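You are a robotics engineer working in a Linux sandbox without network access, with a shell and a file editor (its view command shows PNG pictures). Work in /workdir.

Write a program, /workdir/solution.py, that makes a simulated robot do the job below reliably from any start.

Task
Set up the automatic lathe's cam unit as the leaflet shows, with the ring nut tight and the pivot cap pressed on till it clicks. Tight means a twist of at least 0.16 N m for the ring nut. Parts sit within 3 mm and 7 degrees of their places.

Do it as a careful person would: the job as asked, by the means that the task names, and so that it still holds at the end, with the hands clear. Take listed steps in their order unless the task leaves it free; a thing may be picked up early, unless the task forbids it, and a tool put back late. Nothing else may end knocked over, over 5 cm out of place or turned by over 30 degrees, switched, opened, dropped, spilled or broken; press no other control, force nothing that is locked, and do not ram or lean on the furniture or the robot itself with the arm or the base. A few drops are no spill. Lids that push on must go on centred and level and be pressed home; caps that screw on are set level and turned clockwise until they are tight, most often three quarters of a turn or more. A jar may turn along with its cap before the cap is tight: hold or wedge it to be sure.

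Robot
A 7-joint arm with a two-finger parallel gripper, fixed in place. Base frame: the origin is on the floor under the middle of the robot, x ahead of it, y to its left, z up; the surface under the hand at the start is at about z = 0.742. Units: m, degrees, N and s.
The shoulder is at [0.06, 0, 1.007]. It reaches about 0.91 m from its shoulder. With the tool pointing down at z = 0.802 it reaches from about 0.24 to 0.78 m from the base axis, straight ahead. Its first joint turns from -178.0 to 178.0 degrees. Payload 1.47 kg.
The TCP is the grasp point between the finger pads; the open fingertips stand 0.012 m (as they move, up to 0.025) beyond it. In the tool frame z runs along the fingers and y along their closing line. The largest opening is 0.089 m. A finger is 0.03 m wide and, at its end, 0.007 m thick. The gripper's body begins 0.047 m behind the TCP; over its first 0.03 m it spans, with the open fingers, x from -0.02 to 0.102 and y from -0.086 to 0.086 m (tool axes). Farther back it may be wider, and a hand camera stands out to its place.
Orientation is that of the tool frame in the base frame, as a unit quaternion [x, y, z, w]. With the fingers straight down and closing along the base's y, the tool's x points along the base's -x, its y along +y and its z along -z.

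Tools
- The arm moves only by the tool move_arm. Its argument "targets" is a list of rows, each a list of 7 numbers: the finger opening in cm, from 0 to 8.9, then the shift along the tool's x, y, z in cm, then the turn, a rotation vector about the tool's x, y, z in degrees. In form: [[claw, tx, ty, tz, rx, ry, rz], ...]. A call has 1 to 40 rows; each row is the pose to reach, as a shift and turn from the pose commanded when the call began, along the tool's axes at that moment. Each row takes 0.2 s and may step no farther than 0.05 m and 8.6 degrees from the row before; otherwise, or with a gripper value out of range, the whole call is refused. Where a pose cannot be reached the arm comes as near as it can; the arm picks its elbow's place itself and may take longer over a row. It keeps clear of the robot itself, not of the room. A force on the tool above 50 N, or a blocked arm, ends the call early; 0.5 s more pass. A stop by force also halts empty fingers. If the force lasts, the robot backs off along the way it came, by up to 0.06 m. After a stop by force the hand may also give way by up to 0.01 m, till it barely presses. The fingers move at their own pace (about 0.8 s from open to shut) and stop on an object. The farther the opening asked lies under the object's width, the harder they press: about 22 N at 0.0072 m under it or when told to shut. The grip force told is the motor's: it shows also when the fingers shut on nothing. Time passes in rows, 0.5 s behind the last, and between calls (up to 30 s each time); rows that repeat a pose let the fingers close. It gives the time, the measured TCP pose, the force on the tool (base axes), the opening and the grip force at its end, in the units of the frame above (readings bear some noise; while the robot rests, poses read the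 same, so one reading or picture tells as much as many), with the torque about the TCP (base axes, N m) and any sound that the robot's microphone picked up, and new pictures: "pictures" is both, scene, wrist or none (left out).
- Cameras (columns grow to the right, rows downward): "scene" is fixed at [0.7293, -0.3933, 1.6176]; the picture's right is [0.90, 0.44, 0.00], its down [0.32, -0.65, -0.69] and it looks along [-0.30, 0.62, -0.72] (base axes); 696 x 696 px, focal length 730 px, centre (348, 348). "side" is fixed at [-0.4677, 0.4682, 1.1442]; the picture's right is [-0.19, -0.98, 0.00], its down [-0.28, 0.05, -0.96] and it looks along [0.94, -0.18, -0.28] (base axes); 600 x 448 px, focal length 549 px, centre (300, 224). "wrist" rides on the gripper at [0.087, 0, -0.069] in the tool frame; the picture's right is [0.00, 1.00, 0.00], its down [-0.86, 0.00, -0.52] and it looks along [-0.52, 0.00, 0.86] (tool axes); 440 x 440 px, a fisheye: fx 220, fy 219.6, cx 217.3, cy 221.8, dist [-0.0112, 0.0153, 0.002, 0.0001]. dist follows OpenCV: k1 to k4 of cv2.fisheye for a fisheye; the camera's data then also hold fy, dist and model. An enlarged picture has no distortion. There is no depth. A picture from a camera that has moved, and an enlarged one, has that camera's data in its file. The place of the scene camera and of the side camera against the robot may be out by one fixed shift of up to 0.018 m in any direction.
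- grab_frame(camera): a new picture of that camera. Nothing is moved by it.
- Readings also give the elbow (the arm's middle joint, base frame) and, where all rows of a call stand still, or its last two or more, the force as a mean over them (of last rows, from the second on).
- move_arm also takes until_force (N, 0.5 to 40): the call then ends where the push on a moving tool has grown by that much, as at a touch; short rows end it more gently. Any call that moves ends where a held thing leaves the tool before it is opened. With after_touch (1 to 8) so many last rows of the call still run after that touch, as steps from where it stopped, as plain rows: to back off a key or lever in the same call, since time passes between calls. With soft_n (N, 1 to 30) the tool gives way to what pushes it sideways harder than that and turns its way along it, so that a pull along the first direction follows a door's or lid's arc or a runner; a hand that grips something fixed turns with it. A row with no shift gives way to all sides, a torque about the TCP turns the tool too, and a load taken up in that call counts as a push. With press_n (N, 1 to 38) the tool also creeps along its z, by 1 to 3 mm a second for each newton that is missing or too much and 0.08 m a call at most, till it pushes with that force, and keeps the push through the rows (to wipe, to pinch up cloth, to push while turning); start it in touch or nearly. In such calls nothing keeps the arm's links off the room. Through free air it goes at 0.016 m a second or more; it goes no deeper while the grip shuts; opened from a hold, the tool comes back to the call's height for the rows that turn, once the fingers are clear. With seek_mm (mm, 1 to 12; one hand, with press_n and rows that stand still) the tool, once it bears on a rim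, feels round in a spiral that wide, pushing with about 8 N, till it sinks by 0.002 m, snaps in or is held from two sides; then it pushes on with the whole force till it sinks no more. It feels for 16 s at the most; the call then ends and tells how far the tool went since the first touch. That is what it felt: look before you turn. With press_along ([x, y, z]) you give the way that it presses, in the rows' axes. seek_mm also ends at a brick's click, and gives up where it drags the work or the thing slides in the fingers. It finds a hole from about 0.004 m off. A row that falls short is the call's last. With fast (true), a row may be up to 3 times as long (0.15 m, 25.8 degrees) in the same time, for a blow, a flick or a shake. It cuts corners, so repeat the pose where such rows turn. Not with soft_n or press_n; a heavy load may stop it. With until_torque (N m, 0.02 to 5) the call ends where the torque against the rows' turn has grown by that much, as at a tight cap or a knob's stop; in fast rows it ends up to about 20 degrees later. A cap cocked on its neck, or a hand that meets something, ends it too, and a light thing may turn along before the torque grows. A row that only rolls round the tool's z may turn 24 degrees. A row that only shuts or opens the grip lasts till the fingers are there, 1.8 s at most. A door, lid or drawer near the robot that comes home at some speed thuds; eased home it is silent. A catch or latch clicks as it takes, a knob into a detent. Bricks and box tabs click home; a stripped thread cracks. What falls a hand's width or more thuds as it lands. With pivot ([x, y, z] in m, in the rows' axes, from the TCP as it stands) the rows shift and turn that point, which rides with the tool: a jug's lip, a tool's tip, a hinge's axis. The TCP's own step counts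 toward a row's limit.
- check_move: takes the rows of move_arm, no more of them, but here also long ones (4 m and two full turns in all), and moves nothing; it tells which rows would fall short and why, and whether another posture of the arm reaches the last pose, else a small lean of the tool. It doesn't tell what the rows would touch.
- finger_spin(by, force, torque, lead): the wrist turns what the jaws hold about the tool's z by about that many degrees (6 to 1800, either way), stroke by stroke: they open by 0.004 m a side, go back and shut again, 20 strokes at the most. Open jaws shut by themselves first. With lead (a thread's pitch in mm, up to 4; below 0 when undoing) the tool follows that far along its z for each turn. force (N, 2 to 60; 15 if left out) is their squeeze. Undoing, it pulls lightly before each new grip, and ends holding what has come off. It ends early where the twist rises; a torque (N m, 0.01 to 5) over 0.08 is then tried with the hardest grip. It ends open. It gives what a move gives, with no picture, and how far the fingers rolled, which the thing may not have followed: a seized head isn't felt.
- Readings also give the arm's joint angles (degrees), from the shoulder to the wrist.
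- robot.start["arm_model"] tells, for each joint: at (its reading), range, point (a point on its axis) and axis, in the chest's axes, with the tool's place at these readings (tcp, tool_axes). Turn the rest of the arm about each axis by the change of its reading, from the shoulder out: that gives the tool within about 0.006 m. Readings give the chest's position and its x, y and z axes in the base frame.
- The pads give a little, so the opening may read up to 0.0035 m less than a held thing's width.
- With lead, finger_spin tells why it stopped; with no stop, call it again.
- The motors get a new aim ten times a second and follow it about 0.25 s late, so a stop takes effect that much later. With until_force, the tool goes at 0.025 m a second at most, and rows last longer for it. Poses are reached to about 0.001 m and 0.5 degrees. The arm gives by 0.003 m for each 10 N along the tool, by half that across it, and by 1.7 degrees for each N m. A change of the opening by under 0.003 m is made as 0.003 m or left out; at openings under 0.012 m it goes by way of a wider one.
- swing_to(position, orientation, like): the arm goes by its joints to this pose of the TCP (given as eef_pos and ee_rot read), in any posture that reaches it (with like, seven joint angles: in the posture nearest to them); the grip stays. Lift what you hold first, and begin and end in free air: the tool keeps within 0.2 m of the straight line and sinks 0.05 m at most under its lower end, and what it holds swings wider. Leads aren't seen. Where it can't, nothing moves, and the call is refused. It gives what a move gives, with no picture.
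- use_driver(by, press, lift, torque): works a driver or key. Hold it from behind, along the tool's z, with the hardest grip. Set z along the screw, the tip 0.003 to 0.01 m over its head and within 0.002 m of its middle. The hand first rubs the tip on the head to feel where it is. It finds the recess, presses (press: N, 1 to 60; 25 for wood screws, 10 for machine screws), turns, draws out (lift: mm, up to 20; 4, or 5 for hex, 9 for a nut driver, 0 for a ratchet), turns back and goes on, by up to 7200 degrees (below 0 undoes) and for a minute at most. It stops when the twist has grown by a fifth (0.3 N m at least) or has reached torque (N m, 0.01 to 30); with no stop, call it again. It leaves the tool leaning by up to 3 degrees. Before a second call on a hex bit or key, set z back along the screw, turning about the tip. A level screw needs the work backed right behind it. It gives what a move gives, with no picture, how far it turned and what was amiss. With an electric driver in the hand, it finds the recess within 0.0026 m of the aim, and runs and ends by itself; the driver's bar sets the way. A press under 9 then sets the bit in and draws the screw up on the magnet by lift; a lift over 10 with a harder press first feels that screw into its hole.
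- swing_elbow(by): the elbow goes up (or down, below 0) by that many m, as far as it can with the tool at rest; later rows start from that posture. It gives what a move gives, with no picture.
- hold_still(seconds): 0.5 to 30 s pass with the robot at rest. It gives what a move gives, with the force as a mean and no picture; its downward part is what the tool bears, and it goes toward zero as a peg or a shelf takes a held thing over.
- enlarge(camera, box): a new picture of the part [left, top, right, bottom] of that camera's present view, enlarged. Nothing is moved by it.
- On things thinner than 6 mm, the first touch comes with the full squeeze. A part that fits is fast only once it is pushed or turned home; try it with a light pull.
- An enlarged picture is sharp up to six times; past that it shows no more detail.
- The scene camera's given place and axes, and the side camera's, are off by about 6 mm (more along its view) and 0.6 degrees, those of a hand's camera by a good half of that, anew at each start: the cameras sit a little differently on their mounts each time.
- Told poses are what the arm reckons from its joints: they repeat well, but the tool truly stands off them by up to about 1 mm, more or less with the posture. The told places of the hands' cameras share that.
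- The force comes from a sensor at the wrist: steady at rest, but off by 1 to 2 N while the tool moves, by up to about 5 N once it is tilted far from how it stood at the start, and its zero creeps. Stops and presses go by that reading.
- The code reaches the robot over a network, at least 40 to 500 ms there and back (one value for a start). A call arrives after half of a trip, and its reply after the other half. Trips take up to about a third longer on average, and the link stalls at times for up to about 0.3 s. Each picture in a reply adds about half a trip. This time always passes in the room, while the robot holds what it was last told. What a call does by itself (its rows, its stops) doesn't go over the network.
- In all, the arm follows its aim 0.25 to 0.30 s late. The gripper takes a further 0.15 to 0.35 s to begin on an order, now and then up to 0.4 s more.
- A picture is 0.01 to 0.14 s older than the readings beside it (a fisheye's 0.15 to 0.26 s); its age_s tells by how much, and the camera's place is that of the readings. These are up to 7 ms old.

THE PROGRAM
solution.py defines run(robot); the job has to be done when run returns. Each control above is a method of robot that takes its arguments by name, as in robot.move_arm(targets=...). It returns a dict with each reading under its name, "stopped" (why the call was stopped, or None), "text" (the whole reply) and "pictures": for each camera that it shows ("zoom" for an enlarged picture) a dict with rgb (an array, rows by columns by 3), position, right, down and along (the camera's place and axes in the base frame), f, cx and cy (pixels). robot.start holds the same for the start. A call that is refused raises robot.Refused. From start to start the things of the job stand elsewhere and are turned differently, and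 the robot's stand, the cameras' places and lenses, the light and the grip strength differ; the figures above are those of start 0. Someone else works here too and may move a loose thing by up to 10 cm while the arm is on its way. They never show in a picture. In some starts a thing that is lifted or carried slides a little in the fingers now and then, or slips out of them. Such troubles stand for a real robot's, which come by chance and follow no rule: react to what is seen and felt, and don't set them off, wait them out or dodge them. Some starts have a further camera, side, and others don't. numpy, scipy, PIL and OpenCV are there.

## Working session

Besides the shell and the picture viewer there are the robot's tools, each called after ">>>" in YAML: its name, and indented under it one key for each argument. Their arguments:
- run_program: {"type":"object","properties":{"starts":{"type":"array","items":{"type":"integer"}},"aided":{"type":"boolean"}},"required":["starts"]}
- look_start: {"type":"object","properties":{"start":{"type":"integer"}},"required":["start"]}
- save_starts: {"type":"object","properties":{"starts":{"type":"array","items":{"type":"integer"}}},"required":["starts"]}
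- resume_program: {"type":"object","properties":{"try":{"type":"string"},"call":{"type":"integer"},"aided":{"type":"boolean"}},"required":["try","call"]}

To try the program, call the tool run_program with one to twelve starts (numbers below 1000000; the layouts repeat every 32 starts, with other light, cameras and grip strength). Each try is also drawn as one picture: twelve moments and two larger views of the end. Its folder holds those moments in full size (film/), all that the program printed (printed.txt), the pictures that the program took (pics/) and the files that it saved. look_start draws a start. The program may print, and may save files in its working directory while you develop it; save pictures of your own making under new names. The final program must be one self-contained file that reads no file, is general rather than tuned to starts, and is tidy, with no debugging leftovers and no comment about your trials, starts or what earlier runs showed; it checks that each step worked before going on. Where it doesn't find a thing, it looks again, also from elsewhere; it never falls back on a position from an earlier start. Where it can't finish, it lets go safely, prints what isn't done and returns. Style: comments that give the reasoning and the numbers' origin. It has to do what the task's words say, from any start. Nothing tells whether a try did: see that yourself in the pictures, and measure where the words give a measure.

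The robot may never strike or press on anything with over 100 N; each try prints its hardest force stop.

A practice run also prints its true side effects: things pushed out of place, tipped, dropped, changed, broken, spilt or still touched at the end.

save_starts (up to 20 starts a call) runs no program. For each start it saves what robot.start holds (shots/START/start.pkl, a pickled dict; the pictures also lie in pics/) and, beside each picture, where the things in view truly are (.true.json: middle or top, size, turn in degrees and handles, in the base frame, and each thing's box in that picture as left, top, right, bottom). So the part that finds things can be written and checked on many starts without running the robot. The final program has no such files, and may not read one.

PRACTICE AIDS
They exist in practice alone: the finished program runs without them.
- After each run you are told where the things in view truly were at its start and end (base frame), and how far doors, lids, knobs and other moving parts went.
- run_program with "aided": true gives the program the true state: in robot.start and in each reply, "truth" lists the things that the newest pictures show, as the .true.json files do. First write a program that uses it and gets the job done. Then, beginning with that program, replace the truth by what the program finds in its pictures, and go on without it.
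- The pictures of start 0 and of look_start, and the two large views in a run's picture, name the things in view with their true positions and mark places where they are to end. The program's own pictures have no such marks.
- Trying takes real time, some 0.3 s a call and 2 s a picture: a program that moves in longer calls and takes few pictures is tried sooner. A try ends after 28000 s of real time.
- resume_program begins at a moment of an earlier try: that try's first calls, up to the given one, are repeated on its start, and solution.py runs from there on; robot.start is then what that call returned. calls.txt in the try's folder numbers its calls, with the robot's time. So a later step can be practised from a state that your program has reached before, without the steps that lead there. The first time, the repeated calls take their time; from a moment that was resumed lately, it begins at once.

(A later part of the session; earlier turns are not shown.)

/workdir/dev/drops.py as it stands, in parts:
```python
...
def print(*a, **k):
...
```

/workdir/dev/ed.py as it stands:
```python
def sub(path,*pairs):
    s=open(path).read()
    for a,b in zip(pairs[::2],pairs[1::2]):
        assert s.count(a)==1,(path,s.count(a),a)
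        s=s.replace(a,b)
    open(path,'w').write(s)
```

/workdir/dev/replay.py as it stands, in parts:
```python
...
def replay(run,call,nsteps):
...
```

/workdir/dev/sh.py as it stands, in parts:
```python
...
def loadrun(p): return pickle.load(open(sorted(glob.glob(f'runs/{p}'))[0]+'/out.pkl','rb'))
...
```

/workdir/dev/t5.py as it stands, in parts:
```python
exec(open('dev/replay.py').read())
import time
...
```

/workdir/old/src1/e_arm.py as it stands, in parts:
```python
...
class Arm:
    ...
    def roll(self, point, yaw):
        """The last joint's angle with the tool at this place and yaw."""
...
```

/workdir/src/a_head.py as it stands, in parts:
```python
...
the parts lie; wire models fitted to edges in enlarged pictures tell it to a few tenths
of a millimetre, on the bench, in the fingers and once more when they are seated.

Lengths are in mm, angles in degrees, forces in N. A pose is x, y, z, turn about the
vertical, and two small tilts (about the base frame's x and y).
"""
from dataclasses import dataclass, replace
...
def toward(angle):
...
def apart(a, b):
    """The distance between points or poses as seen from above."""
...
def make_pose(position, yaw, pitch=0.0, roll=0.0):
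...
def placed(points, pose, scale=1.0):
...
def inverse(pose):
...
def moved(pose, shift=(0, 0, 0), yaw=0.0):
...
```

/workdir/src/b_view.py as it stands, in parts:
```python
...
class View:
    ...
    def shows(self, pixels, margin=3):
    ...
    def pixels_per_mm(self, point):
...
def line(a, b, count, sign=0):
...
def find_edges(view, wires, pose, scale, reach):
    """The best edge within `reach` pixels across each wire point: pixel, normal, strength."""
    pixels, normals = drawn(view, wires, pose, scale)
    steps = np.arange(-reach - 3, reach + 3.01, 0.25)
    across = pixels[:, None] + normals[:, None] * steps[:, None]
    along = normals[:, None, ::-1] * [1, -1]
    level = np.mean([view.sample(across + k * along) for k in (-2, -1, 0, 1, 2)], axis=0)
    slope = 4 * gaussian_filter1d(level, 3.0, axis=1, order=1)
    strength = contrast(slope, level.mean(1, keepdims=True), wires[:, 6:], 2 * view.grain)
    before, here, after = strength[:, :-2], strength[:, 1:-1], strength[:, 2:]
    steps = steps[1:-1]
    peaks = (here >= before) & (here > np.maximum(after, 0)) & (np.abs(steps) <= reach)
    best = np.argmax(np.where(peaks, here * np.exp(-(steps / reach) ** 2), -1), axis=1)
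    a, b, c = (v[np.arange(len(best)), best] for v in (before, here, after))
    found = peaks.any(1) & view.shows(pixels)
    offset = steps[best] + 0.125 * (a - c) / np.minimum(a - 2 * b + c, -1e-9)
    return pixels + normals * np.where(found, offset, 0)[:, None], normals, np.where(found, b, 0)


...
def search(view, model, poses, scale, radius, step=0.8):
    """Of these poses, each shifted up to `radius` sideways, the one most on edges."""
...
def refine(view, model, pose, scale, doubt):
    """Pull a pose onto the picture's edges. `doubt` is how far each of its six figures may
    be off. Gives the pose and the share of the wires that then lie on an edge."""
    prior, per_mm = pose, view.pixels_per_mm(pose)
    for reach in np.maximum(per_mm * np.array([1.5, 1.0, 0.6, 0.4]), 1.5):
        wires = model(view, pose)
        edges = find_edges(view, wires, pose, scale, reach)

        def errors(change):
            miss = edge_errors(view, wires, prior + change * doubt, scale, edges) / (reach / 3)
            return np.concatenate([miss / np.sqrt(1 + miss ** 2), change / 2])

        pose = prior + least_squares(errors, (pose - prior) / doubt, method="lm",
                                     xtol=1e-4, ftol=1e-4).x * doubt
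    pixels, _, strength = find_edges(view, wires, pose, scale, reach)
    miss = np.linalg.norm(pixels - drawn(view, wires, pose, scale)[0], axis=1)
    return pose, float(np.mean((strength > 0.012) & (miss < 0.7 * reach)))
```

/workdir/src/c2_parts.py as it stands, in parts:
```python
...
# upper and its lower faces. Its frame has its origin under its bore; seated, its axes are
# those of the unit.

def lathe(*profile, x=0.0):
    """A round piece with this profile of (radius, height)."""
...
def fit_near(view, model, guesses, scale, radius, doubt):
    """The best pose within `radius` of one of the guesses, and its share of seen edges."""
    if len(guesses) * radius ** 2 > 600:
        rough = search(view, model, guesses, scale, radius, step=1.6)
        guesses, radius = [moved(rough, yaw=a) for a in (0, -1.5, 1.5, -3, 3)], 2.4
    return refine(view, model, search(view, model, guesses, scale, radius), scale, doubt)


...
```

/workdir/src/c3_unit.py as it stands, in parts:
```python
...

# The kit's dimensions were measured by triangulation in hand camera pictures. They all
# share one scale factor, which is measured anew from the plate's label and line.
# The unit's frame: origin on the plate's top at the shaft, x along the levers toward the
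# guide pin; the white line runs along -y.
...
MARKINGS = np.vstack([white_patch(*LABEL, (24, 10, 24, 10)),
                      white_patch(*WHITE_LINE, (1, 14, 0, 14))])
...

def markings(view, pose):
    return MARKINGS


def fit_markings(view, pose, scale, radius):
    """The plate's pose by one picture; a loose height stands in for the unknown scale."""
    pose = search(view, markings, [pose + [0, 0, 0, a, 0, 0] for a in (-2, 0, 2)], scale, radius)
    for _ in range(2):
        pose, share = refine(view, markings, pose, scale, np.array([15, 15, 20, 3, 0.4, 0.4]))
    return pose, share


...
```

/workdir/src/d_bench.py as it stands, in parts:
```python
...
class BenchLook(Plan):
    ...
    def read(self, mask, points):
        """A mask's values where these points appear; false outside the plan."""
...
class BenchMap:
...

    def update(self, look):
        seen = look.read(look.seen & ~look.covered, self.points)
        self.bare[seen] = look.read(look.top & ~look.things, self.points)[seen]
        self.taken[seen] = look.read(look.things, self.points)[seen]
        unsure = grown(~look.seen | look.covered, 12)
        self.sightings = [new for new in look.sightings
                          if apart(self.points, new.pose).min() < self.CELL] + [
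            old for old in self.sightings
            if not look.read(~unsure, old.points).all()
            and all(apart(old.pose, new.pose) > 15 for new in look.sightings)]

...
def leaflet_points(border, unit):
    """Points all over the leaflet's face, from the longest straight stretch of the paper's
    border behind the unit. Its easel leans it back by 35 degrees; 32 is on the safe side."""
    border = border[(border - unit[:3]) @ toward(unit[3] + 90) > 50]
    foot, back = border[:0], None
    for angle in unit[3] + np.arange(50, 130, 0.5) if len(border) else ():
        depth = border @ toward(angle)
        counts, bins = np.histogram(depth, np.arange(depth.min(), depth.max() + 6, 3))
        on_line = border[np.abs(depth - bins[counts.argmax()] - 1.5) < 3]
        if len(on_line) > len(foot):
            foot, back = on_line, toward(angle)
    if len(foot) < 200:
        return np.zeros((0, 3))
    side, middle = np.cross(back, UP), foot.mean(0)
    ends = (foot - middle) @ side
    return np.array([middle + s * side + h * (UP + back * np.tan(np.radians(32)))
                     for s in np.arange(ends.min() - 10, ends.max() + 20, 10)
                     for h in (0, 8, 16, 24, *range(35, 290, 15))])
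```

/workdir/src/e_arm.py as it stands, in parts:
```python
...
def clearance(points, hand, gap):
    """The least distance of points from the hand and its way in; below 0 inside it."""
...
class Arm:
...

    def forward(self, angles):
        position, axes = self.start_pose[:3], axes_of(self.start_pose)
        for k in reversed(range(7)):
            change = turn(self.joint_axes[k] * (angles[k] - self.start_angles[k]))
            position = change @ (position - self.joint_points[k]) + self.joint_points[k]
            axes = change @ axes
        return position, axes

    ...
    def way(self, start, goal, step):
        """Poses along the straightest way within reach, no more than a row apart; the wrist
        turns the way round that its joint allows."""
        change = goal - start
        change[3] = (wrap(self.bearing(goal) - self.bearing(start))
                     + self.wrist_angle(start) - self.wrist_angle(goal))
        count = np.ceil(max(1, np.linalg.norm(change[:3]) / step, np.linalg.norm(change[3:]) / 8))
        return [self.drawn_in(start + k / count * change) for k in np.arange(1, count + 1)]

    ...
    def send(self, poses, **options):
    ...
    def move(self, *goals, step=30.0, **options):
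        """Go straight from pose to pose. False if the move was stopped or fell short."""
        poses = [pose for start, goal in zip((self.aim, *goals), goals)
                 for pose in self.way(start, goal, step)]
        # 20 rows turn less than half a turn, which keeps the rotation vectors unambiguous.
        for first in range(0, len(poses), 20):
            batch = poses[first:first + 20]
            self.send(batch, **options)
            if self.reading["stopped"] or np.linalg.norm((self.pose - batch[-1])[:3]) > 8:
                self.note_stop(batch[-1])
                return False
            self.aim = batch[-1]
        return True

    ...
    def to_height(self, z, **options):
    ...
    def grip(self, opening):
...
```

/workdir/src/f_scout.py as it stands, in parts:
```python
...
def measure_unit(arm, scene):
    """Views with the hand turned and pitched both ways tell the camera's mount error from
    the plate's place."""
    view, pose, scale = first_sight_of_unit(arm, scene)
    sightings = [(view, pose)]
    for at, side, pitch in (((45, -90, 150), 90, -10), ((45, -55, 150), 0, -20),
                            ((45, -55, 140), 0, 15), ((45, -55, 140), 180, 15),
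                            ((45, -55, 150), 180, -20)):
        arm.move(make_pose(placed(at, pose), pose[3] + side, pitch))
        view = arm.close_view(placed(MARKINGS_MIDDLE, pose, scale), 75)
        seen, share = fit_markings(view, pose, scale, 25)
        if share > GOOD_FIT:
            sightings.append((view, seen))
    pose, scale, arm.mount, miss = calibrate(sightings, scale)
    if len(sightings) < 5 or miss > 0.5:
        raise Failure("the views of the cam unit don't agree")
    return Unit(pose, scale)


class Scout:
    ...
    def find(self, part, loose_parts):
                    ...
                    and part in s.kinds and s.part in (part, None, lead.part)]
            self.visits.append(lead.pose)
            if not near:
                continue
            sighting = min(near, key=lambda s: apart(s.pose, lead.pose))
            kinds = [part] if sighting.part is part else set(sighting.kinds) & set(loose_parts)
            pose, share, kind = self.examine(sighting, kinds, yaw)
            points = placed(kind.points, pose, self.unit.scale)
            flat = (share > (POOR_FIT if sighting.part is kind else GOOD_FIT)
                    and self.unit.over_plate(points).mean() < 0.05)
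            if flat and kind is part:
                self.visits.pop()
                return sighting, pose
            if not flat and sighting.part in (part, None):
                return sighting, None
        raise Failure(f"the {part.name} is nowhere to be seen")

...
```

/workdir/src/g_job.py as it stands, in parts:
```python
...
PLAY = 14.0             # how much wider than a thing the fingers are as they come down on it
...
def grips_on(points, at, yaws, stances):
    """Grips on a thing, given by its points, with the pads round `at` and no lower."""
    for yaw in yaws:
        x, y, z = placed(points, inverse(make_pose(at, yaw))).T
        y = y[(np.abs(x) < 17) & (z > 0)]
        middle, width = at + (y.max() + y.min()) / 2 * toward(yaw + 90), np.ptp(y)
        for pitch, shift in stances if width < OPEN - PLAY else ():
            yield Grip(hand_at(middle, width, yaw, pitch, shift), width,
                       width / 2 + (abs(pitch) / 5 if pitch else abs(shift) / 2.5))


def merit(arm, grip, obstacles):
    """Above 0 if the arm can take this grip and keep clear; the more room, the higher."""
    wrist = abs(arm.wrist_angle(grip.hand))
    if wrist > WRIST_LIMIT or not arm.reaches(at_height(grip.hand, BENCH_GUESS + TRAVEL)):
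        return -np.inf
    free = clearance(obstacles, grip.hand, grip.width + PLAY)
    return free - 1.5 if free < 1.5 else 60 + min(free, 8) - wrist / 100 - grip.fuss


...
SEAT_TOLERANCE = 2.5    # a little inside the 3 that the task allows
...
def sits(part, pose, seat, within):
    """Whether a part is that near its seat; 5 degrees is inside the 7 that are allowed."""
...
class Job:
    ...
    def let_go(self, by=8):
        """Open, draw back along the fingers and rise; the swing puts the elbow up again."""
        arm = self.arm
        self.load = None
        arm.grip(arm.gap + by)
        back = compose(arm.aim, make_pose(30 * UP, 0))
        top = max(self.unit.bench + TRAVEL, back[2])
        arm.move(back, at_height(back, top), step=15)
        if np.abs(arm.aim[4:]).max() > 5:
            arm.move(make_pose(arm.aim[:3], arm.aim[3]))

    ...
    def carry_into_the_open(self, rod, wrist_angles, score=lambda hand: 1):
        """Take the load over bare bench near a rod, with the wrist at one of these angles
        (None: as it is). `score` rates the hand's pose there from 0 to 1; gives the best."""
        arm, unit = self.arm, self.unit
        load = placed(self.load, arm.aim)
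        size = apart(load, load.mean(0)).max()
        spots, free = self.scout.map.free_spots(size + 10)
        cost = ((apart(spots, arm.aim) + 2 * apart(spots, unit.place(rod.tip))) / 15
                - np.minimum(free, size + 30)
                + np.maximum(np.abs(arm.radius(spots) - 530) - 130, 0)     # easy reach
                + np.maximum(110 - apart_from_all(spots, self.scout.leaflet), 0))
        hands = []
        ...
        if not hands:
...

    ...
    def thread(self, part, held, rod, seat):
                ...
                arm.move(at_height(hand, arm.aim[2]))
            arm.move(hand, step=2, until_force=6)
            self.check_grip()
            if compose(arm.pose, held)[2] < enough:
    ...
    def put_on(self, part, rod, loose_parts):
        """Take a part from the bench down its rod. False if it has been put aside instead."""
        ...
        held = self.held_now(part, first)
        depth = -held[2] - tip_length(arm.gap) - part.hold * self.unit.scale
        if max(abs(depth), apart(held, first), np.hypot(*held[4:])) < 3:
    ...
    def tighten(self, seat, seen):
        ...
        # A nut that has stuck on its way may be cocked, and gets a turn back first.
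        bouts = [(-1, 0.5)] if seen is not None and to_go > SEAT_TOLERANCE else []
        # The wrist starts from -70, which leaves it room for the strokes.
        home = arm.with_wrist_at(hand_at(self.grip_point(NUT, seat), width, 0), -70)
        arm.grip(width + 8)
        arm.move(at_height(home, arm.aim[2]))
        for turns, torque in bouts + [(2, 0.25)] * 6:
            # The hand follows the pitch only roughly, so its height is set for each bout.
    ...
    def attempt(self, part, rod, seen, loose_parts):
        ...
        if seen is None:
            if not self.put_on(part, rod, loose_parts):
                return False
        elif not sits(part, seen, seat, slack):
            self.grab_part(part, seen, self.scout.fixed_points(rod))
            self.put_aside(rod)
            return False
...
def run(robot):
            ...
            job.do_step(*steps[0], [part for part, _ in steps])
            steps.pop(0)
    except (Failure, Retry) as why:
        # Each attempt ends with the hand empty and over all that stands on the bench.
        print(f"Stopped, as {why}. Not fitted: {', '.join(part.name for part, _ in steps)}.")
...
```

```bash
cd /workdir && python - <<'EOF'
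exec(open('dev/ed.py').read())
sub('src/a_head.py','''Lengths are in mm, angles in degrees, forces in N. A pose is x, y, z, turn about the
vertical, and two small tilts (about the base frame's x and y).
''','''A part that has been moved or has slipped is sought anew; one that lies tipped or hemmed in
is first turned up or put into the open.

Lengths are in mm, angles in degrees, forces in N. A pose is x, y, z, yaw, pitch and roll.
''','''of a millimetre, on the bench, in the fingers and once more when they are seated.

A part''','''of a millimetre, on the bench, in the fingers and once more when they are seated.
A part''')
sub('src/g_job.py','''        y = y[(np.abs(x) < 17) & (z > 0)]
        middle, width = at + (y.max() + y.min()) / 2 * toward(yaw + 90), np.ptp(y)
        for pitch, shift in stances if width < OPEN - PLAY else ():
''','''        y = y[(np.abs(x) < 17) & (z > 0)]       # what lies between the pads, with 2 to spare
        if not y.size or np.ptp(y) > OPEN - PLAY:
            continue
        middle, width = at + (y.max() + y.min()) / 2 * toward(yaw + 90), np.ptp(y)
        for pitch, shift in stances:
''',
'''        """Open, draw back along the fingers and rise; the swing puts the elbow up again."""''',
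'''        """Open, draw back along the fingers, rise and point them down again."""''',
'''        bouts = [(-1, 0.5)] if seen is not None and to_go > SEAT_TOLERANCE else []
''','''        bouts = [(-1, 0.5)] if seen is not None and to_go > SEAT_TOLERANCE else []
        # Should weak fingers slip on the knurl before 0.25, then 0.2 has to do.
        bouts += [(2, 0.25)] * 5 + [(2, 0.2)]
''','''in bouts + [(2, 0.25)] * 6:''','''in bouts:''')
EOF
cat > dev/lint.py <<'EOF'
import ast,re,collections,glob
s=''.join(open(f).read() for f in sorted(glob.glob('src/*.py')))
t=ast.parse(s); words=collections.Counter(re.findall(r'[A-Za-z_]\w*',re.sub(r'""".*?"""|#[^\n]*','',s,flags=re.S)))
names=set()
for n in ast.walk(t):
    if isinstance(n,(ast.FunctionDef,ast.ClassDef)): names.add(n.name)
    if isinstance(n,ast.Name) and isinstance(n.ctx,ast.Store): names.add(n.id)
    if isinstance(n,ast.Attribute) and isinstance(n.ctx,ast.Store): names.add(n.attr)
    if isinstance(n,ast.alias): names.add(n.asname or n.name)
print('once:',[n for n in names if words[n]<2])
for f in ast.walk(t):
    if isinstance(f,ast.FunctionDef):
        st={n.id for n in ast.walk(f) if isinstance(n,ast.Name) and isinstance(n.ctx,ast.Store)}|{a.arg for a in f.args.args}
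        ld={n.id for n in ast.walk(f) if isinstance(n,ast.Name) and isinstance(n.ctx,ast.Load)}
        if st-ld-{'_','self'}: print('unused in',f.name,st-ld-{'_','self'})
L=s.split('\n')
for i,l in enumerate(L):
    if len(l)>100 or l!=l.rstrip(): print('line',i+1,len(l),l[:60])
    if re.match(r'(def |class |@|# ---)',l) and not L[i-1].startswith(('@','#')) and (L[i-1],L[i-2])!=('','') and not L[i-2].startswith('#'): print('blank',i+1,l)
    if i>2 and L[i]==L[i-1]==L[i-2]=='' and i<len(L)-1: print('3 blank',i+1)
print(len(L),'lines')
EOF
python dev/lint.py; cat src/*.py dev/wrap.py > solution.py
```

```text
once: ['__post_init__']
unused in markings {'pose', 'view'}
1706 lines
```

>>> run_program:
  starts: [12,15,11,32,33,35,40,43]
  aided: true

```text
start 12: the program ran to its end; ended at 762 s after 336 calls; force stops 0; side effects: none; picture: runs/026_start12/film.png
truly, at the start (base frame, m): worm wheel middle [0.383, 0.573, 0.747], turned -4.0 degrees; red plate cam middle [0.285, 0.343, 0.746], turned -89.0 degrees; yellow plate cam middle [0.242, 0.679, 0.746], turned -31.0 degrees; blue plate cam middle [0.254, 0.44, 0.746], turned -7.0 degrees; lever spacer middle [0.463, 0.34, 0.747], turned -72.0 degrees; follower lever middle [0.484, 0.144, 0.746], turned 141.0 degrees; follower lever middle [0.53, 0.22, 0.746], turned 97.0 degrees; follower lever middle [0.39, 0.237, 0.746], turned 0.0 degrees; ring nut middle [0.053, 0.542, 0.746], turned 130.0 degrees; pivot cap middle [0.522, 0.339, 0.748], turned 101.0 degrees; leaflet middle [0.646, 0.614, 0.879], turned -49.0 degrees
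truly, at the end (base frame, m): worm wheel middle [0.389, 0.468, 0.766], turned -47.0 degrees; red plate cam middle [0.387, 0.476, 0.782], turned -47.0 degrees; yellow plate cam middle [0.394, 0.472, 0.797], turned -47.0 degrees; blue plate cam middle [0.39, 0.47, 0.812], turned -47.0 degrees; lever spacer middle [0.402, 0.411, 0.766], turned -95.0 degrees; follower lever middle [0.397, 0.416, 0.812], turned -47.0 degrees; follower lever middle [0.396, 0.416, 0.797], turned -47.0 degrees; follower lever middle [0.396, 0.416, 0.782], turned -47.0 degrees; ring nut middle [0.389, 0.468, 0.828], turned 13.0 degrees; pivot cap middle [0.402, 0.41, 0.829], turned 114.0 degrees; leaflet middle [0.646, 0.614, 0.879], turned -49.0 degrees
All ten parts are seated, the ring nut is tight and the pivot cap has clicked.

start 15: the program ran to its end; ended at 916 s after 382 calls; force stops 0; side effects: none; picture: runs/026_start15/film.png
truly, at the start (base frame, m): worm wheel middle [0.42, 0.556, 0.749], turned 152.0 degrees; red plate cam middle [0.438, 0.674, 0.748], turned -73.0 degrees; yellow plate cam middle [0.325, 0.481, 0.748], turned -71.0 degrees; blue plate cam middle [0.24, 0.541, 0.748], turned 135.0 degrees; lever spacer middle [0.539, 0.345, 0.749], turned -18.0 degrees; follower lever middle [0.474, 0.236, 0.748], turned -43.0 degrees; follower lever middle [0.562, 0.217, 0.748], turned -62.0 degrees; follower lever middle [0.738, 0.329, 0.748], turned -177.0 degrees; ring nut middle [0.328, 0.381, 0.748], turned -30.0 degrees; pivot cap middle [0.387, 0.36, 0.75], turned -175.0 degrees
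truly, at the end (base frame, m): worm wheel middle [0.483, 0.49, 0.769], turned -50.0 degrees; red plate cam middle [0.482, 0.499, 0.786], turned -50.0 degrees; yellow plate cam middle [0.488, 0.494, 0.801], turned -50.0 degrees; blue plate cam middle [0.484, 0.492, 0.817], turned -49.0 degrees; lever spacer middle [0.493, 0.43, 0.769], turned -46.0 degrees; follower lever middle [0.488, 0.436, 0.786], turned -50.0 degrees; follower lever middle [0.488, 0.435, 0.801], turned -50.0 degrees; follower lever middle [0.488, 0.436, 0.817], turned -50.0 degrees; ring nut middle [0.483, 0.49, 0.833], turned 69.0 degrees; pivot cap middle [0.493, 0.429, 0.835], turned 167.0 degrees; leaflet middle [0.677, 0.685, 0.876], turned -39.0 degrees
All ten parts are seated, the ring nut is tight and the pivot cap has clicked.

start 11: the program ran to its end; ended at 744 s after 393 calls; force stops 0; side effects: none; picture: runs/026_start11/film.png
truly, at the start (base frame, m): worm wheel middle [0.321, 0.345, 0.757], turned 49.0 degrees; red plate cam middle [0.268, 0.527, 0.756], turned -153.0 degrees; yellow plate cam middle [0.153, 0.697, 0.756], turned -74.0 degrees; blue plate cam middle [0.367, 0.578, 0.756], turned 66.0 degrees; lever spacer middle [0.21, 0.421, 0.757], turned -93.0 degrees; follower lever middle [0.608, 0.202, 0.756], turned 30.0 degrees; follower lever middle [0.665, 0.31, 0.756], turned -165.0 degrees; follower lever middle [0.402, 0.308, 0.756], turned -166.0 degrees; ring nut middle [0.386, 0.669, 0.756], turned 146.0 degrees; pivot cap middle [0.322, 0.436, 0.758], turned -11.0 degrees
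truly, at the end (base frame, m): worm wheel middle [0.459, 0.457, 0.776], turned -39.0 degrees; red plate cam middle [0.456, 0.465, 0.792], turned -39.0 degrees; yellow plate cam middle [0.464, 0.461, 0.808], turned -40.0 degrees; blue plate cam middle [0.46, 0.459, 0.823], turned -39.0 degrees; lever spacer middle [0.48, 0.4, 0.776], turned 159.0 degrees; follower lever middle [0.474, 0.405, 0.808], turned -39.0 degrees; follower lever middle [0.474, 0.405, 0.823], turned -40.0 degrees; follower lever middle [0.474, 0.405, 0.792], turned -39.0 degrees; ring nut middle [0.459, 0.457, 0.839], turned -9.0 degrees; pivot cap middle [0.48, 0.4, 0.84], turned -26.0 degrees; leaflet middle [0.661, 0.651, 0.874], turned -50.0 degrees
All ten parts are seated, the ring nut is tight and the pivot cap has clicked.

start 32: the program ran to its end; ended at 894 s after 414 calls; force stops 0; side effects: none; picture: runs/026_start32/film.png
truly, at the start (base frame, m): worm wheel middle [0.551, 0.414, 0.75], turned 55.0 degrees; red plate cam middle [0.262, 0.526, 0.749], turned 115.0 degrees; yellow plate cam middle [0.368, 0.655, 0.749], turned -22.0 degrees; blue plate cam middle [0.331, 0.276, 0.749], turned 8.0 degrees; lever spacer middle [0.259, 0.257, 0.75], turned -43.0 degrees; follower lever middle [0.411, 0.207, 0.749], turned 77.0 degrees; follower lever middle [0.593, 0.123, 0.749], turned 12.0 degrees; follower lever middle [0.784, 0.131, 0.749], turned -10.0 degrees; ring nut middle [0.644, 0.189, 0.749], turned -42.0 degrees; pivot cap middle [0.49, 0.193, 0.75], turned 155.0 degrees
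truly, at the end (base frame, m): worm wheel middle [0.539, 0.298, 0.769], turned -41.0 degrees; red plate cam middle [0.536, 0.306, 0.784], turned -41.0 degrees; yellow plate cam middle [0.543, 0.302, 0.799], turned -41.0 degrees; blue plate cam middle [0.539, 0.3, 0.814], turned -41.0 degrees; lever spacer middle [0.557, 0.243, 0.769], turned -145.0 degrees; follower lever middle [0.551, 0.248, 0.799], turned -41.0 degrees; follower lever middle [0.551, 0.247, 0.784], turned -41.0 degrees; follower lever middle [0.551, 0.248, 0.814], turned -41.0 degrees; ring nut middle [0.539, 0.298, 0.83], turned 57.0 degrees; pivot cap middle [0.557, 0.242, 0.831], turned 165.0 degrees; leaflet middle [0.703, 0.507, 0.873], turned -34.0 degrees
follower lever: it is not in the fingers; trying again
All ten parts are seated, the ring nut is tight and the pivot cap has clicked.

start 33: the program ran to its end; ended at 850 s after 433 calls; force stops 0; side effects: none; picture: runs/026_start33/film.png
truly, at the start (base frame, m): worm wheel middle [0.297, 0.602, 0.746], turned -32.0 degrees; red plate cam middle [0.197, 0.718, 0.745], turned 94.0 degrees; yellow plate cam middle [0.206, 0.515, 0.745], turned 52.0 degrees; blue plate cam middle [0.251, 0.365, 0.745], turned 94.0 degrees; lever spacer middle [0.516, 0.293, 0.746], turned -83.0 degrees; follower lever middle [0.674, 0.32, 0.745], turned -171.0 degrees; follower lever middle [0.384, 0.332, 0.745], turned 153.0 degrees; follower lever middle [0.601, 0.449, 0.745], turned -39.0 degrees; ring nut middle [0.462, 0.166, 0.745], turned 17.0 degrees; pivot cap middle [0.649, 0.204, 0.746], turned -99.0 degrees
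truly, at the end (base frame, m): worm wheel middle [0.459, 0.463, 0.765], turned -46.0 degrees; red plate cam middle [0.457, 0.471, 0.782], turned -46.0 degrees; yellow plate cam middle [0.464, 0.467, 0.797], turned -46.0 degrees; blue plate cam middle [0.46, 0.465, 0.813], turned -46.0 degrees; lever spacer middle [0.473, 0.404, 0.765], turned 150.0 degrees; follower lever middle [0.468, 0.409, 0.813], turned -46.0 degrees; follower lever middle [0.468, 0.409, 0.782], turned -47.0 degrees; follower lever middle [0.468, 0.409, 0.797], turned -46.0 degrees; ring nut middle [0.459, 0.463, 0.829], turned 78.0 degrees; pivot cap middle [0.473, 0.403, 0.83], turned -76.0 degrees; leaflet middle [0.741, 0.56, 0.874], turned -35.0 degrees
ring nut: it is not in the fingers; trying again
follower lever: it is not in the fingers; trying again
All ten parts are seated, the ring nut is tight and the pivot cap has clicked.

start 35: the program ran to its end; ended at 1031 s after 552 calls; force stops 0; side effects: none; picture: runs/026_start35/film.png
truly, at the start (base frame, m): worm wheel middle [0.594, 0.528, 0.757], turned -145.0 degrees; red plate cam middle [0.404, 0.617, 0.756], turned -124.0 degrees; yellow plate cam middle [0.195, 0.696, 0.756], turned -107.0 degrees; blue plate cam middle [0.209, 0.478, 0.756], turned -26.0 degrees; lever spacer middle [0.659, 0.293, 0.757], turned 54.0 degrees; follower lever middle [0.723, 0.427, 0.756], turned -39.0 degrees; follower lever middle [0.508, 0.315, 0.756], turned -84.0 degrees; follower lever middle [0.655, 0.366, 0.756], turned -118.0 degrees; ring nut middle [0.611, 0.444, 0.756], turned -12.0 degrees; pivot cap middle [0.382, 0.383, 0.757], turned -136.0 degrees
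truly, at the end (base frame, m): worm wheel middle [0.461, 0.534, 0.776], turned -41.0 degrees; red plate cam middle [0.459, 0.542, 0.793], turned -43.0 degrees; yellow plate cam middle [0.466, 0.538, 0.808], turned -43.0 degrees; blue plate cam middle [0.462, 0.535, 0.824], turned -43.0 degrees; lever spacer middle [0.478, 0.475, 0.776], turned 28.0 degrees; follower lever middle [0.473, 0.48, 0.824], turned -44.0 degrees; follower lever middle [0.473, 0.48, 0.793], turned -43.0 degrees; follower lever middle [0.473, 0.48, 0.808], turned -43.0 degrees; ring nut middle [0.462, 0.533, 0.84], turned -93.0 degrees; pivot cap middle [0.479, 0.475, 0.841], turned -148.0 degrees; leaflet middle [0.717, 0.632, 0.873], turned -44.0 degrees
follower lever: it is not in the fingers; trying again
follower lever: it is not in the fingers; trying again
follower lever: it is not in the fingers; trying again
follower lever: it is not in the fingers; trying again
All ten parts are seated, the ring nut is tight and the pivot cap has clicked.

start 40: the program ran to its end; ended at 825 s after 385 calls; force stops 0; side effects: none; picture: runs/026_start40/film.png
truly, at the start (base frame, m): worm wheel middle [0.638, 0.412, 0.757], turned 16.0 degrees; red plate cam middle [0.698, 0.27, 0.756], turned 110.0 degrees; yellow plate cam middle [0.54, 0.114, 0.756], turned 23.0 degrees; blue plate cam middle [0.458, 0.443, 0.756], turned 97.0 degrees; lever spacer middle [0.785, 0.155, 0.757], turned -157.0 degrees; follower lever middle [0.566, -0.048, 0.756], turned -27.0 degrees; follower lever middle [0.75, 0.015, 0.756], turned 106.0 degrees; follower lever middle [0.707, -0.159, 0.756], turned 125.0 degrees; ring nut middle [0.725, 0.192, 0.756], turned 80.0 degrees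; pivot cap middle [0.484, -0.085, 0.758], turned 55.0 degrees
truly, at the end (base frame, m): worm wheel middle [0.644, 0.187, 0.776], turned -84.0 degrees; red plate cam middle [0.647, 0.195, 0.792], turned -84.0 degrees; yellow plate cam middle [0.65, 0.187, 0.807], turned -83.0 degrees; blue plate cam middle [0.645, 0.188, 0.822], turned -84.0 degrees; lever spacer middle [0.619, 0.134, 0.776], turned 101.0 degrees; follower lever middle [0.618, 0.141, 0.792], turned -84.0 degrees; follower lever middle [0.618, 0.141, 0.807], turned -84.0 degrees; follower lever middle [0.618, 0.141, 0.822], turned -84.0 degrees; ring nut middle [0.643, 0.187, 0.838], turned -88.0 degrees; pivot cap middle [0.619, 0.134, 0.839], turned 82.0 degrees; leaflet middle [0.924, 0.188, 0.887], turned -85.0 degrees
All ten parts are seated, the ring nut is tight and the pivot cap has clicked.

start 43: the program ran to its end; ended at 751 s after 380 calls; force stops 0; side effects: none; picture: runs/026_start43/film.png
truly, at the start (base frame, m): worm wheel middle [0.321, 0.345, 0.757], turned 49.0 degrees; red plate cam middle [0.268, 0.527, 0.756], turned -153.0 degrees; yellow plate cam middle [0.153, 0.697, 0.756], turned -74.0 degrees; blue plate cam middle [0.367, 0.578, 0.756], turned 66.0 degrees; lever spacer middle [0.21, 0.421, 0.757], turned -93.0 degrees; follower lever middle [0.608, 0.202, 0.756], turned 30.0 degrees; follower lever middle [0.665, 0.31, 0.756], turned -165.0 degrees; follower lever middle [0.402, 0.308, 0.756], turned -166.0 degrees; ring nut middle [0.386, 0.669, 0.756], turned 146.0 degrees; pivot cap middle [0.322, 0.436, 0.758], turned -11.0 degrees
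truly, at the end (base frame, m): worm wheel middle [0.459, 0.457, 0.776], turned -39.0 degrees; red plate cam middle [0.456, 0.464, 0.792], turned -40.0 degrees; yellow plate cam middle [0.464, 0.461, 0.808], turned -40.0 degrees; blue plate cam middle [0.46, 0.458, 0.823], turned -39.0 degrees; lever spacer middle [0.48, 0.4, 0.776], turned 151.0 degrees; follower lever middle [0.474, 0.405, 0.823], turned -39.0 degrees; follower lever middle [0.474, 0.405, 0.808], turned -39.0 degrees; follower lever middle [0.474, 0.405, 0.792], turned -39.0 degrees; ring nut middle [0.459, 0.457, 0.839], turned -11.0 degrees; pivot cap middle [0.48, 0.4, 0.84], turned -33.0 degrees; leaflet middle [0.661, 0.651, 0.874], turned -50.0 degrees
All ten parts are seated, the ring nut is tight and the pivot cap has clicked.
```

```bash
cd /workdir && cat > dev/stat.py <<'EOF'
import sys,glob,re
for pat in sys.argv[1:]:
  for d in sorted(glob.glob('runs/'+pat)):
    txt=open(d+'/log.txt').read(); out=[]
    for st in txt.split('> do_step ')[1:]:
        name=st.split('\n')[0].split()[-1 if 'cam' not in st.split('\n')[0] else 0]; a=st.count('> attempt')
        nud=[t.split('< thread')[0].split('! ')[0].count("'until_force': 6")-1 for t in st.split('> thread')[1:]]
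        met=len(re.findall(r"'until_force': 5.*FORCE",st))
        if a>1 or any(nud) or met: out.append(f"{name}:att{a}"+(f",nudge{nud}" if any(nud) else '')+(f",met{met}" if met else '')+(f",down{st.count('> set_down')}" if '> set_down' in st else '')+(f",turn{st.count('> turn_up')}" if '> turn_up' in st else ''))
    print(d[5:],*out)
    for l in txt.split('\n'):
        if l.startswith('SLIP') and 'unseen' not in l or l.startswith('! ') and 'not in the f' not in l or "'stopped'" in l and not re.search('FORCE|left the tool|torque asked',l): print('    ',re.sub(' +',' ',l)[:230])
EOF
python dev/stat.py '026*' '024*'
```

```text
026_start11 wheel:att1,nudge[2] red:att1,nudge[1] yellow:att1,nudge[1] nut:att2,down1 spacer:att1,nudge[1] lever:att1,nudge[1] lever:att1,nudge[1]
026_start12 wheel:att1,nudge[2] red:att1,nudge[1] yellow:att1,nudge[1] spacer:att1,nudge[2] lever:att1,nudge[1] lever:att1,nudge[1]
026_start15 wheel:att1,nudge[2] red:att2,nudge[1],down1 yellow:att1,nudge[1] spacer:att1,nudge[2] lever:att1,nudge[1] lever:att1,nudge[1] lever:att2,down1
026_start32 wheel:att1,nudge[2] red:att1,nudge[1] yellow:att2,nudge[1],down1 nut:att1,nudge[1] spacer:att1,nudge[1] lever:att2,nudge[1] lever:att1,nudge[1] lever:att2,down1
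     SLIP follower lever from [161. -90. 23.] to [ 43. -30. 43.] tilt 0 #300
026_start33 wheel:att1,nudge[2] red:att2,nudge[1],down1 yellow:att1,nudge[1] nut:att2 spacer:att1,nudge[1] lever:att1,nudge[1] lever:att3,nudge[1],down1
     SLIP ring nut from [ 214. -200. 28.] to [ 207. -198. 8.] tilt 0 #193
     SLIP follower lever from [ 149. -130. 27.] to [ 178. -109. 8.] tilt 0 #331
026_start35 wheel:att2,nudge[2],down1 red:att1,nudge[1] yellow:att2,nudge[1],down1 nut:att2,down1 spacer:att1,nudge[2] lever:att5,nudge[1],down1 lever:att1,nudge[1] lever:att3,down1
     SLIP follower lever from [ 19. -146. 28.] to [ 60. -143. 10.] tilt 0 #294
     SLIP follower lever from [ 70. -142. 28.] to [ 117. -127. 10.] tilt 0 #340
     SLIP follower lever from [ -2. -93. 67.] to [ -28. -109. 10.] tilt 0 #369
026_start40 wheel:att2,nudge[2],down1 red:att1,nudge[1] yellow:att1,nudge[1] spacer:att2,nudge[1],down1 lever:att1,nudge[1] lever:att1,nudge[1]
026_start43 wheel:att1,nudge[2] red:att1,nudge[1] yellow:att1,nudge[1] nut:att2,down1 spacer:att1,nudge[1] lever:att1,nudge[1] lever:att1,nudge[1]
024_start41 wheel:att1,nudge[2] red:att1,nudge[1] yellow:att1,nudge[1] spacer:att1,nudge[1] lever:att1,nudge[1] lever:att1,nudge[1]
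024_start44 wheel:att2 red:att1,nudge[1] yellow:att1,nudge[1] blue:att2 spacer:att1,nudge[1] lever:att1,nudge[1] lever:att1,nudge[1]
     SLIP worm wheel from [ -1. -0. 111.] to [-0. 0. 27.] tilt 0 #59
     SLIP blue cam from [ 4. -129. 30.] to [ -35. -125. 7.] tilt 0 #153
```

```bash
cd /workdir && cp -r src old/src3 && python - <<'EOF'
exec(open('dev/ed.py').read())
sub('src/b_view.py',
'''    along = normals[:, None, ::-1] * [1, -1]
''','''    # The mean over five pixels along the edge quiets the grain without blurring the edge.
    along = normals[:, None, ::-1] * [1, -1]
''',
'''    offset = steps[best] + 0.125''','''    # The vertex of the parabola through the peak and its two neighbours.
    offset = steps[best] + 0.125''',
'''    prior, per_mm = pose, view.pixels_per_mm(pose)
''','''    prior, per_mm = pose, view.pixels_per_mm(pose)
    # The reach starts at twice the search's step and shrinks, so that stray edges drop out.
''',
'''    return pose, float(np.mean((strength''','''    # 0.012 is a step of some 3 percent in brightness, more than the bench's mottling has.
    return pose, float(np.mean((strength''')
sub('src/c2_parts.py',
'''    if len(guesses) * radius ** 2 > 600:
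''','''    if len(guesses) * radius ** 2 > 600:        # a large search goes by a coarse grid first
''',
'''# those of the unit.

def lathe''','''# those of the unit. The kit's dimensions were triangulated in hand camera pictures. They all
# share one scale factor, which is measured anew from the plate's label and line.

def lathe''')
sub('src/c3_unit.py',
'''# The kit's dimensions were measured by triangulation in hand camera pictures. They all
# share one scale factor, which is measured anew from the plate's label and line.
''','',
'''def markings(view, pose):
    return MARKINGS


def fit_markings(view, pose, scale, radius):
    """The plate's pose by one picture; a loose height stands in for the unknown scale."""
    pose = search(view, markings, [pose + [0, 0, 0, a, 0, 0] for a in (-2, 0, 2)], scale, radius)
''','''def fit_markings(view, pose, scale, radius):
    """The plate's pose by one picture; a loose height stands in for the unknown scale."""
    def markings(*_):
        return MARKINGS

    pose = search(view, markings, [moved(pose, yaw=a) for a in (-2, 0, 2)], scale, radius)
''')
sub('src/d_bench.py',
'''    if len(foot) < 200:
''','''    if len(foot) < 200:     # too short for the leaflet's foot, which then stands out of reach
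''',
'''    def update(self, look):
''','''    def update(self, look):
        """Take over what a look shows. An older sighting stays unless its place is in view."""
''')
sub('src/e_arm.py',
'''        """Poses along the straightest way within reach, no more than a row apart; the wrist
        turns the way round that its joint allows."""''','''        """Poses along the straightest way within reach, at most `step` and 8 degrees apart (a
        row may turn 8.6); the wrist turns the way round that its joint allows."""''',
'''            self.send(batch, **options)
''','''            self.send(batch, **options)
            # Poses are reached to about 1, so 8 off means that the arm couldn't follow.
''',
'''    def forward(self, angles):
''','''    def forward(self, angles):
        """The hand's position and axes at these joint angles."""
''')
sub('src/f_scout.py',
'''    if len(sightings) < 5 or miss > 0.5:
''','''    # Edges are found to about a tenth of a pixel.
    if len(sightings) < 5 or miss > 0.5:
''',
'''            flat = (share >''','''            # A weaker fit will do where the patch's size bears it out.
            flat = (share >''')
sub('src/g_job.py',
'''    free = clearance(obstacles, grip.hand, grip.width + PLAY)
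''','''    # 1.5 covers the errors of the poses. The 60 outweighs any fuss; room over 8 adds nothing.
    free = clearance(obstacles, grip.hand, grip.width + PLAY)
''',
'''        cost = ((apart(spots, arm.aim)''','''        # A good spot is near, roomy, within easy reach and well away from the leaflet.
        cost = ((apart(spots, arm.aim)''',
'''130, 0)     # easy reach''','''130, 0)''',
'''        depth = -held[2]''','''        # A part that has slid or tilted by 3 or more is set down and gripped afresh.
        depth = -held[2]''',
'''            arm.move(hand, step=2, until_force=6)
''','''            # The force reads up to 2 off while the arm moves; 6 is surely a touch.
            arm.move(hand, step=2, until_force=6)
''',
'''            steps.pop(0)
    except''','''            steps.pop(0)
        arm.to_height(arm.start_pose[2])
    except''',
'''            if not self.put_on(part, rod, loose_parts):
                return False
        elif not sits(part, seen, seat, slack):
''','''            if not self.put_on(part, rod, loose_parts):
                return False
        elif not sits(part, seen, seat, slack):
            # It has caught on the way down: take it off again.
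''')
EOF
python dev/lint.py; tail -18 src/g_job.py
```

```text
once: ['__post_init__']
1719 lines
                self.unit.add(part, rod)
                return
        raise Failure(f"the {part.name} won't go on")


def run(robot):
    arm, steps = Arm(robot), list(STEPS)
    try:
        job = Job(arm, measure_unit(arm, View(robot.start["pictures"]["scene"])))
        while steps:
            job.do_step(*steps[0], [part for part, _ in steps])
            steps.pop(0)
        arm.to_height(arm.start_pose[2])
    except (Failure, Retry) as why:
        # Each attempt ends with the hand empty and over all that stands on the bench.
        print(f"Stopped, as {why}. Not fitted: {', '.join(part.name for part, _ in steps)}.")
    else:
        print("All ten parts are seated, the ring nut is tight and the pivot cap has clicked.")
```

```bash
cd /workdir && sed -i "s/# too short for the leaflet's foot, which then stands out of reach/# too short to be the leaflet's foot/" src/d_bench.py && cat > dev/leaf.py <<'EOF'
exec(open('dev/replay.py').read())
for pat in sys.argv[1:]:
  for d in sorted(glob.glob('runs/'+pat)):
    D=loadrun(d[5:]); job,D,k=replay(d[5:],D['pics'][10]['n'],0)
    t=[t for p in D['pics'] for t in p['truth'] or [] if t['name']=='leaflet']
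    L=job.scout.leaflet
    if not len(L): print(d,'NONE'); continue
    c=1000*np.array(t[0]['centre']); q=placed(L,inverse(make_pose(c,t[0]['yaw']))); f=q[q[:,2]<q[:,2].min()+1]
    print(d[5:],'foot x',f[:,0].min().round(),f[:,0].max().round(),'y',f[:,1].min().round(),f[:,1].max().round(),'size',t[0]['size'],[(s.part.name[:3] if s.part else '?') for s in job.scout.map.sightings])
EOF
python dev/leaf.py '026*' '024*' '023*' | cut -c1-190
```

```text
026_start11 foot x -125.0 215.0 y -93.0 -93.0 size [0.396, 0.182, 0.25] ['fol', 'fol', 'wor', 'fol', 'piv', 'blu', 'lev', 'red', 'rin']
026_start12 foot x -193.0 157.0 y -104.0 -103.0 size [0.444, 0.204, 0.281] ['piv', 'fol', 'fol', 'red', 'lev', 'fol', 'blu', 'wor', 'yel', 'rin']
026_start15 foot x -229.0 211.0 y -100.0 -99.0 size [0.429, 0.197, 0.271] ['fol', 'fol', '?', 'piv', 'fol', 'rin', 'yel', 'wor', 'blu', 'red']
026_start32 foot x -219.0 231.0 y -99.0 -97.0 size [0.417, 0.191, 0.263] ['fol', 'piv', 'fol', 'fol', 'rin', 'blu', 'wor', 'lev', 'red', '?', '?']
026_start33 foot x -234.0 236.0 y -102.0 -100.0 size [0.433, 0.199, 0.274] ['piv', 'rin', 'fol', 'lev', '?', 'fol', 'fol', 'blu', 'yel', 'wor', 'red']
026_start35 foot x -210.0 220.0 y -95.0 -93.0 size [0.398, 0.182, 0.251] ['lev', 'fol', 'fol', 'rin', 'piv', 'wor', 'fol', 'red', 'blu', 'yel']
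026_start40 foot x -161.0 209.0 y -101.0 -100.0 size [0.439, 0.201, 0.278] ['piv', 'fol', 'fol', 'yel', 'piv', 'fol', 'rin', 'red', 'blu', 'wor']
026_start43 foot x -137.0 213.0 y -92.0 -92.0 size [0.396, 0.182, 0.25] ['fol', 'fol', 'wor', 'fol', 'blu', 'piv', 'lev', 'red', 'rin']
024_start41 foot x -148.0 202.0 y -93.0 -92.0 size [0.396, 0.182, 0.25] ['fol', 'fol', 'lev', 'rin', 'blu', 'piv', 'fol', 'red', 'wor', 'yel']
024_start44 foot x -192.0 158.0 y -104.0 -102.0 size [0.444, 0.204, 0.281] ['piv', 'fol', 'fol', 'red', 'lev', 'fol', 'blu', 'wor', 'yel', 'rin']
023_start10 foot x -239.0 241.0 y -103.0 -103.0 size [0.452, 0.207, 0.286] ['lev', 'fol', 'blu', 'red', 'fol', 'fol', 'piv', 'yel', 'wor', 'rin']
023_start36 foot x -83.0 227.0 y -102.0 -99.0 size [0.423, 0.194, 0.267] ['fol', 'fol', 'wor', 'fol', 'rin', 'blu', 'lev', 'piv', 'yel', 'red']
023_start38 foot x -140.0 190.0 y -96.0 -92.0 size [0.398, 0.183, 0.252] ['piv', 'fol', 'fol', 'fol', 'lev', 'wor', 'rin', 'blu', 'red', 'yel']
023_start45 foot x -211.0 219.0 y -93.0 -91.0 size [0.401, 0.184, 0.253] ['piv', 'fol', 'fol', 'lev', 'fol', 'yel', 'wor', 'blu', 'red', 'rin']
```

```bash
cd /workdir && grep -E '< look' runs/026_start40/log.txt | head -5 | sed -E 's/ +/ /g; s/follower //g'; grep -E '< find \(lever sp' runs/026_start40/log.txt;  grep -E '< look' runs/026_start32/log.txt | head -4 | sed -E 's/ +/ /g; s/follower //g'; grep -E '< find \(yel' runs/026_start32/log.txt; cat dev/t4.py
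```

```text
< look blue cam[-274. -155.], red cam[-84. 66.], worm wheel[-225. 18.] pic7
< look yellow cam[ 68. -110.], lever spacer[ 49. 138.], red cam[-85. 66.], ring nut[ 5. 83.] pic8
< look yellow cam[ 67. -108.], pivot cap[ 47. 138.], lever[ 223. -104.], lever[180. 88.], ring nut[ 2. 83.] pic9
< look pivot cap[ 255. -186.], lever[353. 28.], lever[ 225. -103.] pic10
< look red cam[-85. 66.], worm wheel[-225. 20.], ring nut[ 7. 82.] pic11
< find (lever spacer[ 47. 136.] [785.88 154.71 748.47  -2.54  -0.05   0.03])
< find (lever spacer[172.  17.] [679.16  18.33 748.47  -1.78   0.01  -0.  ])
< look blue cam[-139. -155.], lever spacer[-183. -217.], red cam[-364. -5.], ?[-230. -268.], ?[-256. -266.] pic7
< look blue cam[-139. -156.], pivot cap[ 33. -112.], worm wheel[-67. 92.], lever[ -36. -155.] pic8
< look pivot cap[ 33. -111.], lever[155. -97.], lever[ -35. -155.], ring nut[151. -12.] pic9
< look lever[294. 35.] pic10
< find (yellow cam[-363.  149.] [364.78 649.48 741.22 338.06   0.02   0.01])
< find (yellow cam[-116.   22.] [466.   391.7  741.24 317.37   0.02  -0.05])
# detector on the wide pictures of aided runs
exec(open('dev/shm.py').read())
import collections
NAME=lambda t:t['name'].replace('plate ','')
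def unit_at(D,T):
    U=Unit(D['unit'],D['scale']); loose=[]
    for t in sorted(T,key=lambda t:t['centre'][2]):
        if t['name']=='leaflet': continue
        c=1000*np.array(t['centre']); P=PARTS[NAME(t)]
        for rod in (SHAFT,POST):
            if apart(c,U.seat(rod))<11 and abs(c[2]-U.seat(rod)[2]-8)<4: U.add(P,rod); break
        else: loose.append((P,c,t['tilt']))
    return U,loose
def pic(L):
    im=(255*(L.rgb[...,::-1]/255)**.7).astype(np.uint8).copy(); im[~L.seen]//=3
    for m,c in ((L.beyond,(0,0,255)),(L.covered,(255,255,0)),(L.things,(255,0,255))): im[grown(m,1)&~m]=c
    im=im[::-1].copy()
    for g in L.sightings: u=L.pixels_of(g.core); cv2.circle(im,(int(u[0]),599-int(u[1])),2,(0,255,0),-1); cv2.putText(im,g.part.name.split()[-1 if 'cam' not in g.part.name else 0] if g.part else '?',(int(u[0])+12,599-int(u[1])),0,.6,(255,255,255),1)
    return im
if sys.argv[0].endswith('t4.py'):
  if ':' in sys.argv[1]:
    ims=[]
    for tag in sys.argv[1:]:
        D,d,v=get(tag); ims.append(cv2.resize(pic(BenchLook(v,unit_at(D,d['truth'])[0])),(480,480),interpolation=cv2.INTER_AREA))
    sheet(ims,3)
  else:
   for r in sorted(glob.glob('runs/'+sys.argv[1])):
    D=loadrun(r[5:]); C=collections.Counter(); bad=collections.defaultdict(list); t0=time.time()
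    if D['unit'] is None: continue
    for k,d in list(enumerate(D['pics']))[5:]:
        if d['cam']!='wrist' or not d['truth']: continue
        U,loose=unit_at(D,d['truth']); L=BenchLook(View(d['pic'],D['mount']),U); used=set(); C['looks']+=1
        for P,c,tilt in loose:
            near=[g for g in L.sightings if apart(g.pose,c)<16 or apart(g.points,c).min()<8]; used|=set(near)
            if not L.read(L.seen,arc(c,P.span+10,8)[:,:3]).all(): continue
            kind='ok' if any(g.part is P for g in near) else 'unknown' if any(g.part is None for g in near) else 'wrong' if near else 'miss'
            C[kind]+=1
            if kind in('wrong','miss'): bad[kind,P.name[:7],tilt].append(k)
        for g in L.sightings:
            if g not in used and all(apart(g.pose,c)>P.span+10 for P,c,_ in loose): C['spur']+=1; bad['spur',g.part and g.part.name[:7],*(20*(placed(g.pose[:3],inverse(U.pose))[:2]/20).round()).astype(int).tolist()].append(k)
    print(r[5:],dict(C),'; '.join(f'{" ".join(map(str,a))} {b[:3]}x{len(b)}' for a,b in bad.items()),round((time.time()-t0)/C['looks'],2)); loadrun.cache_clear()
```

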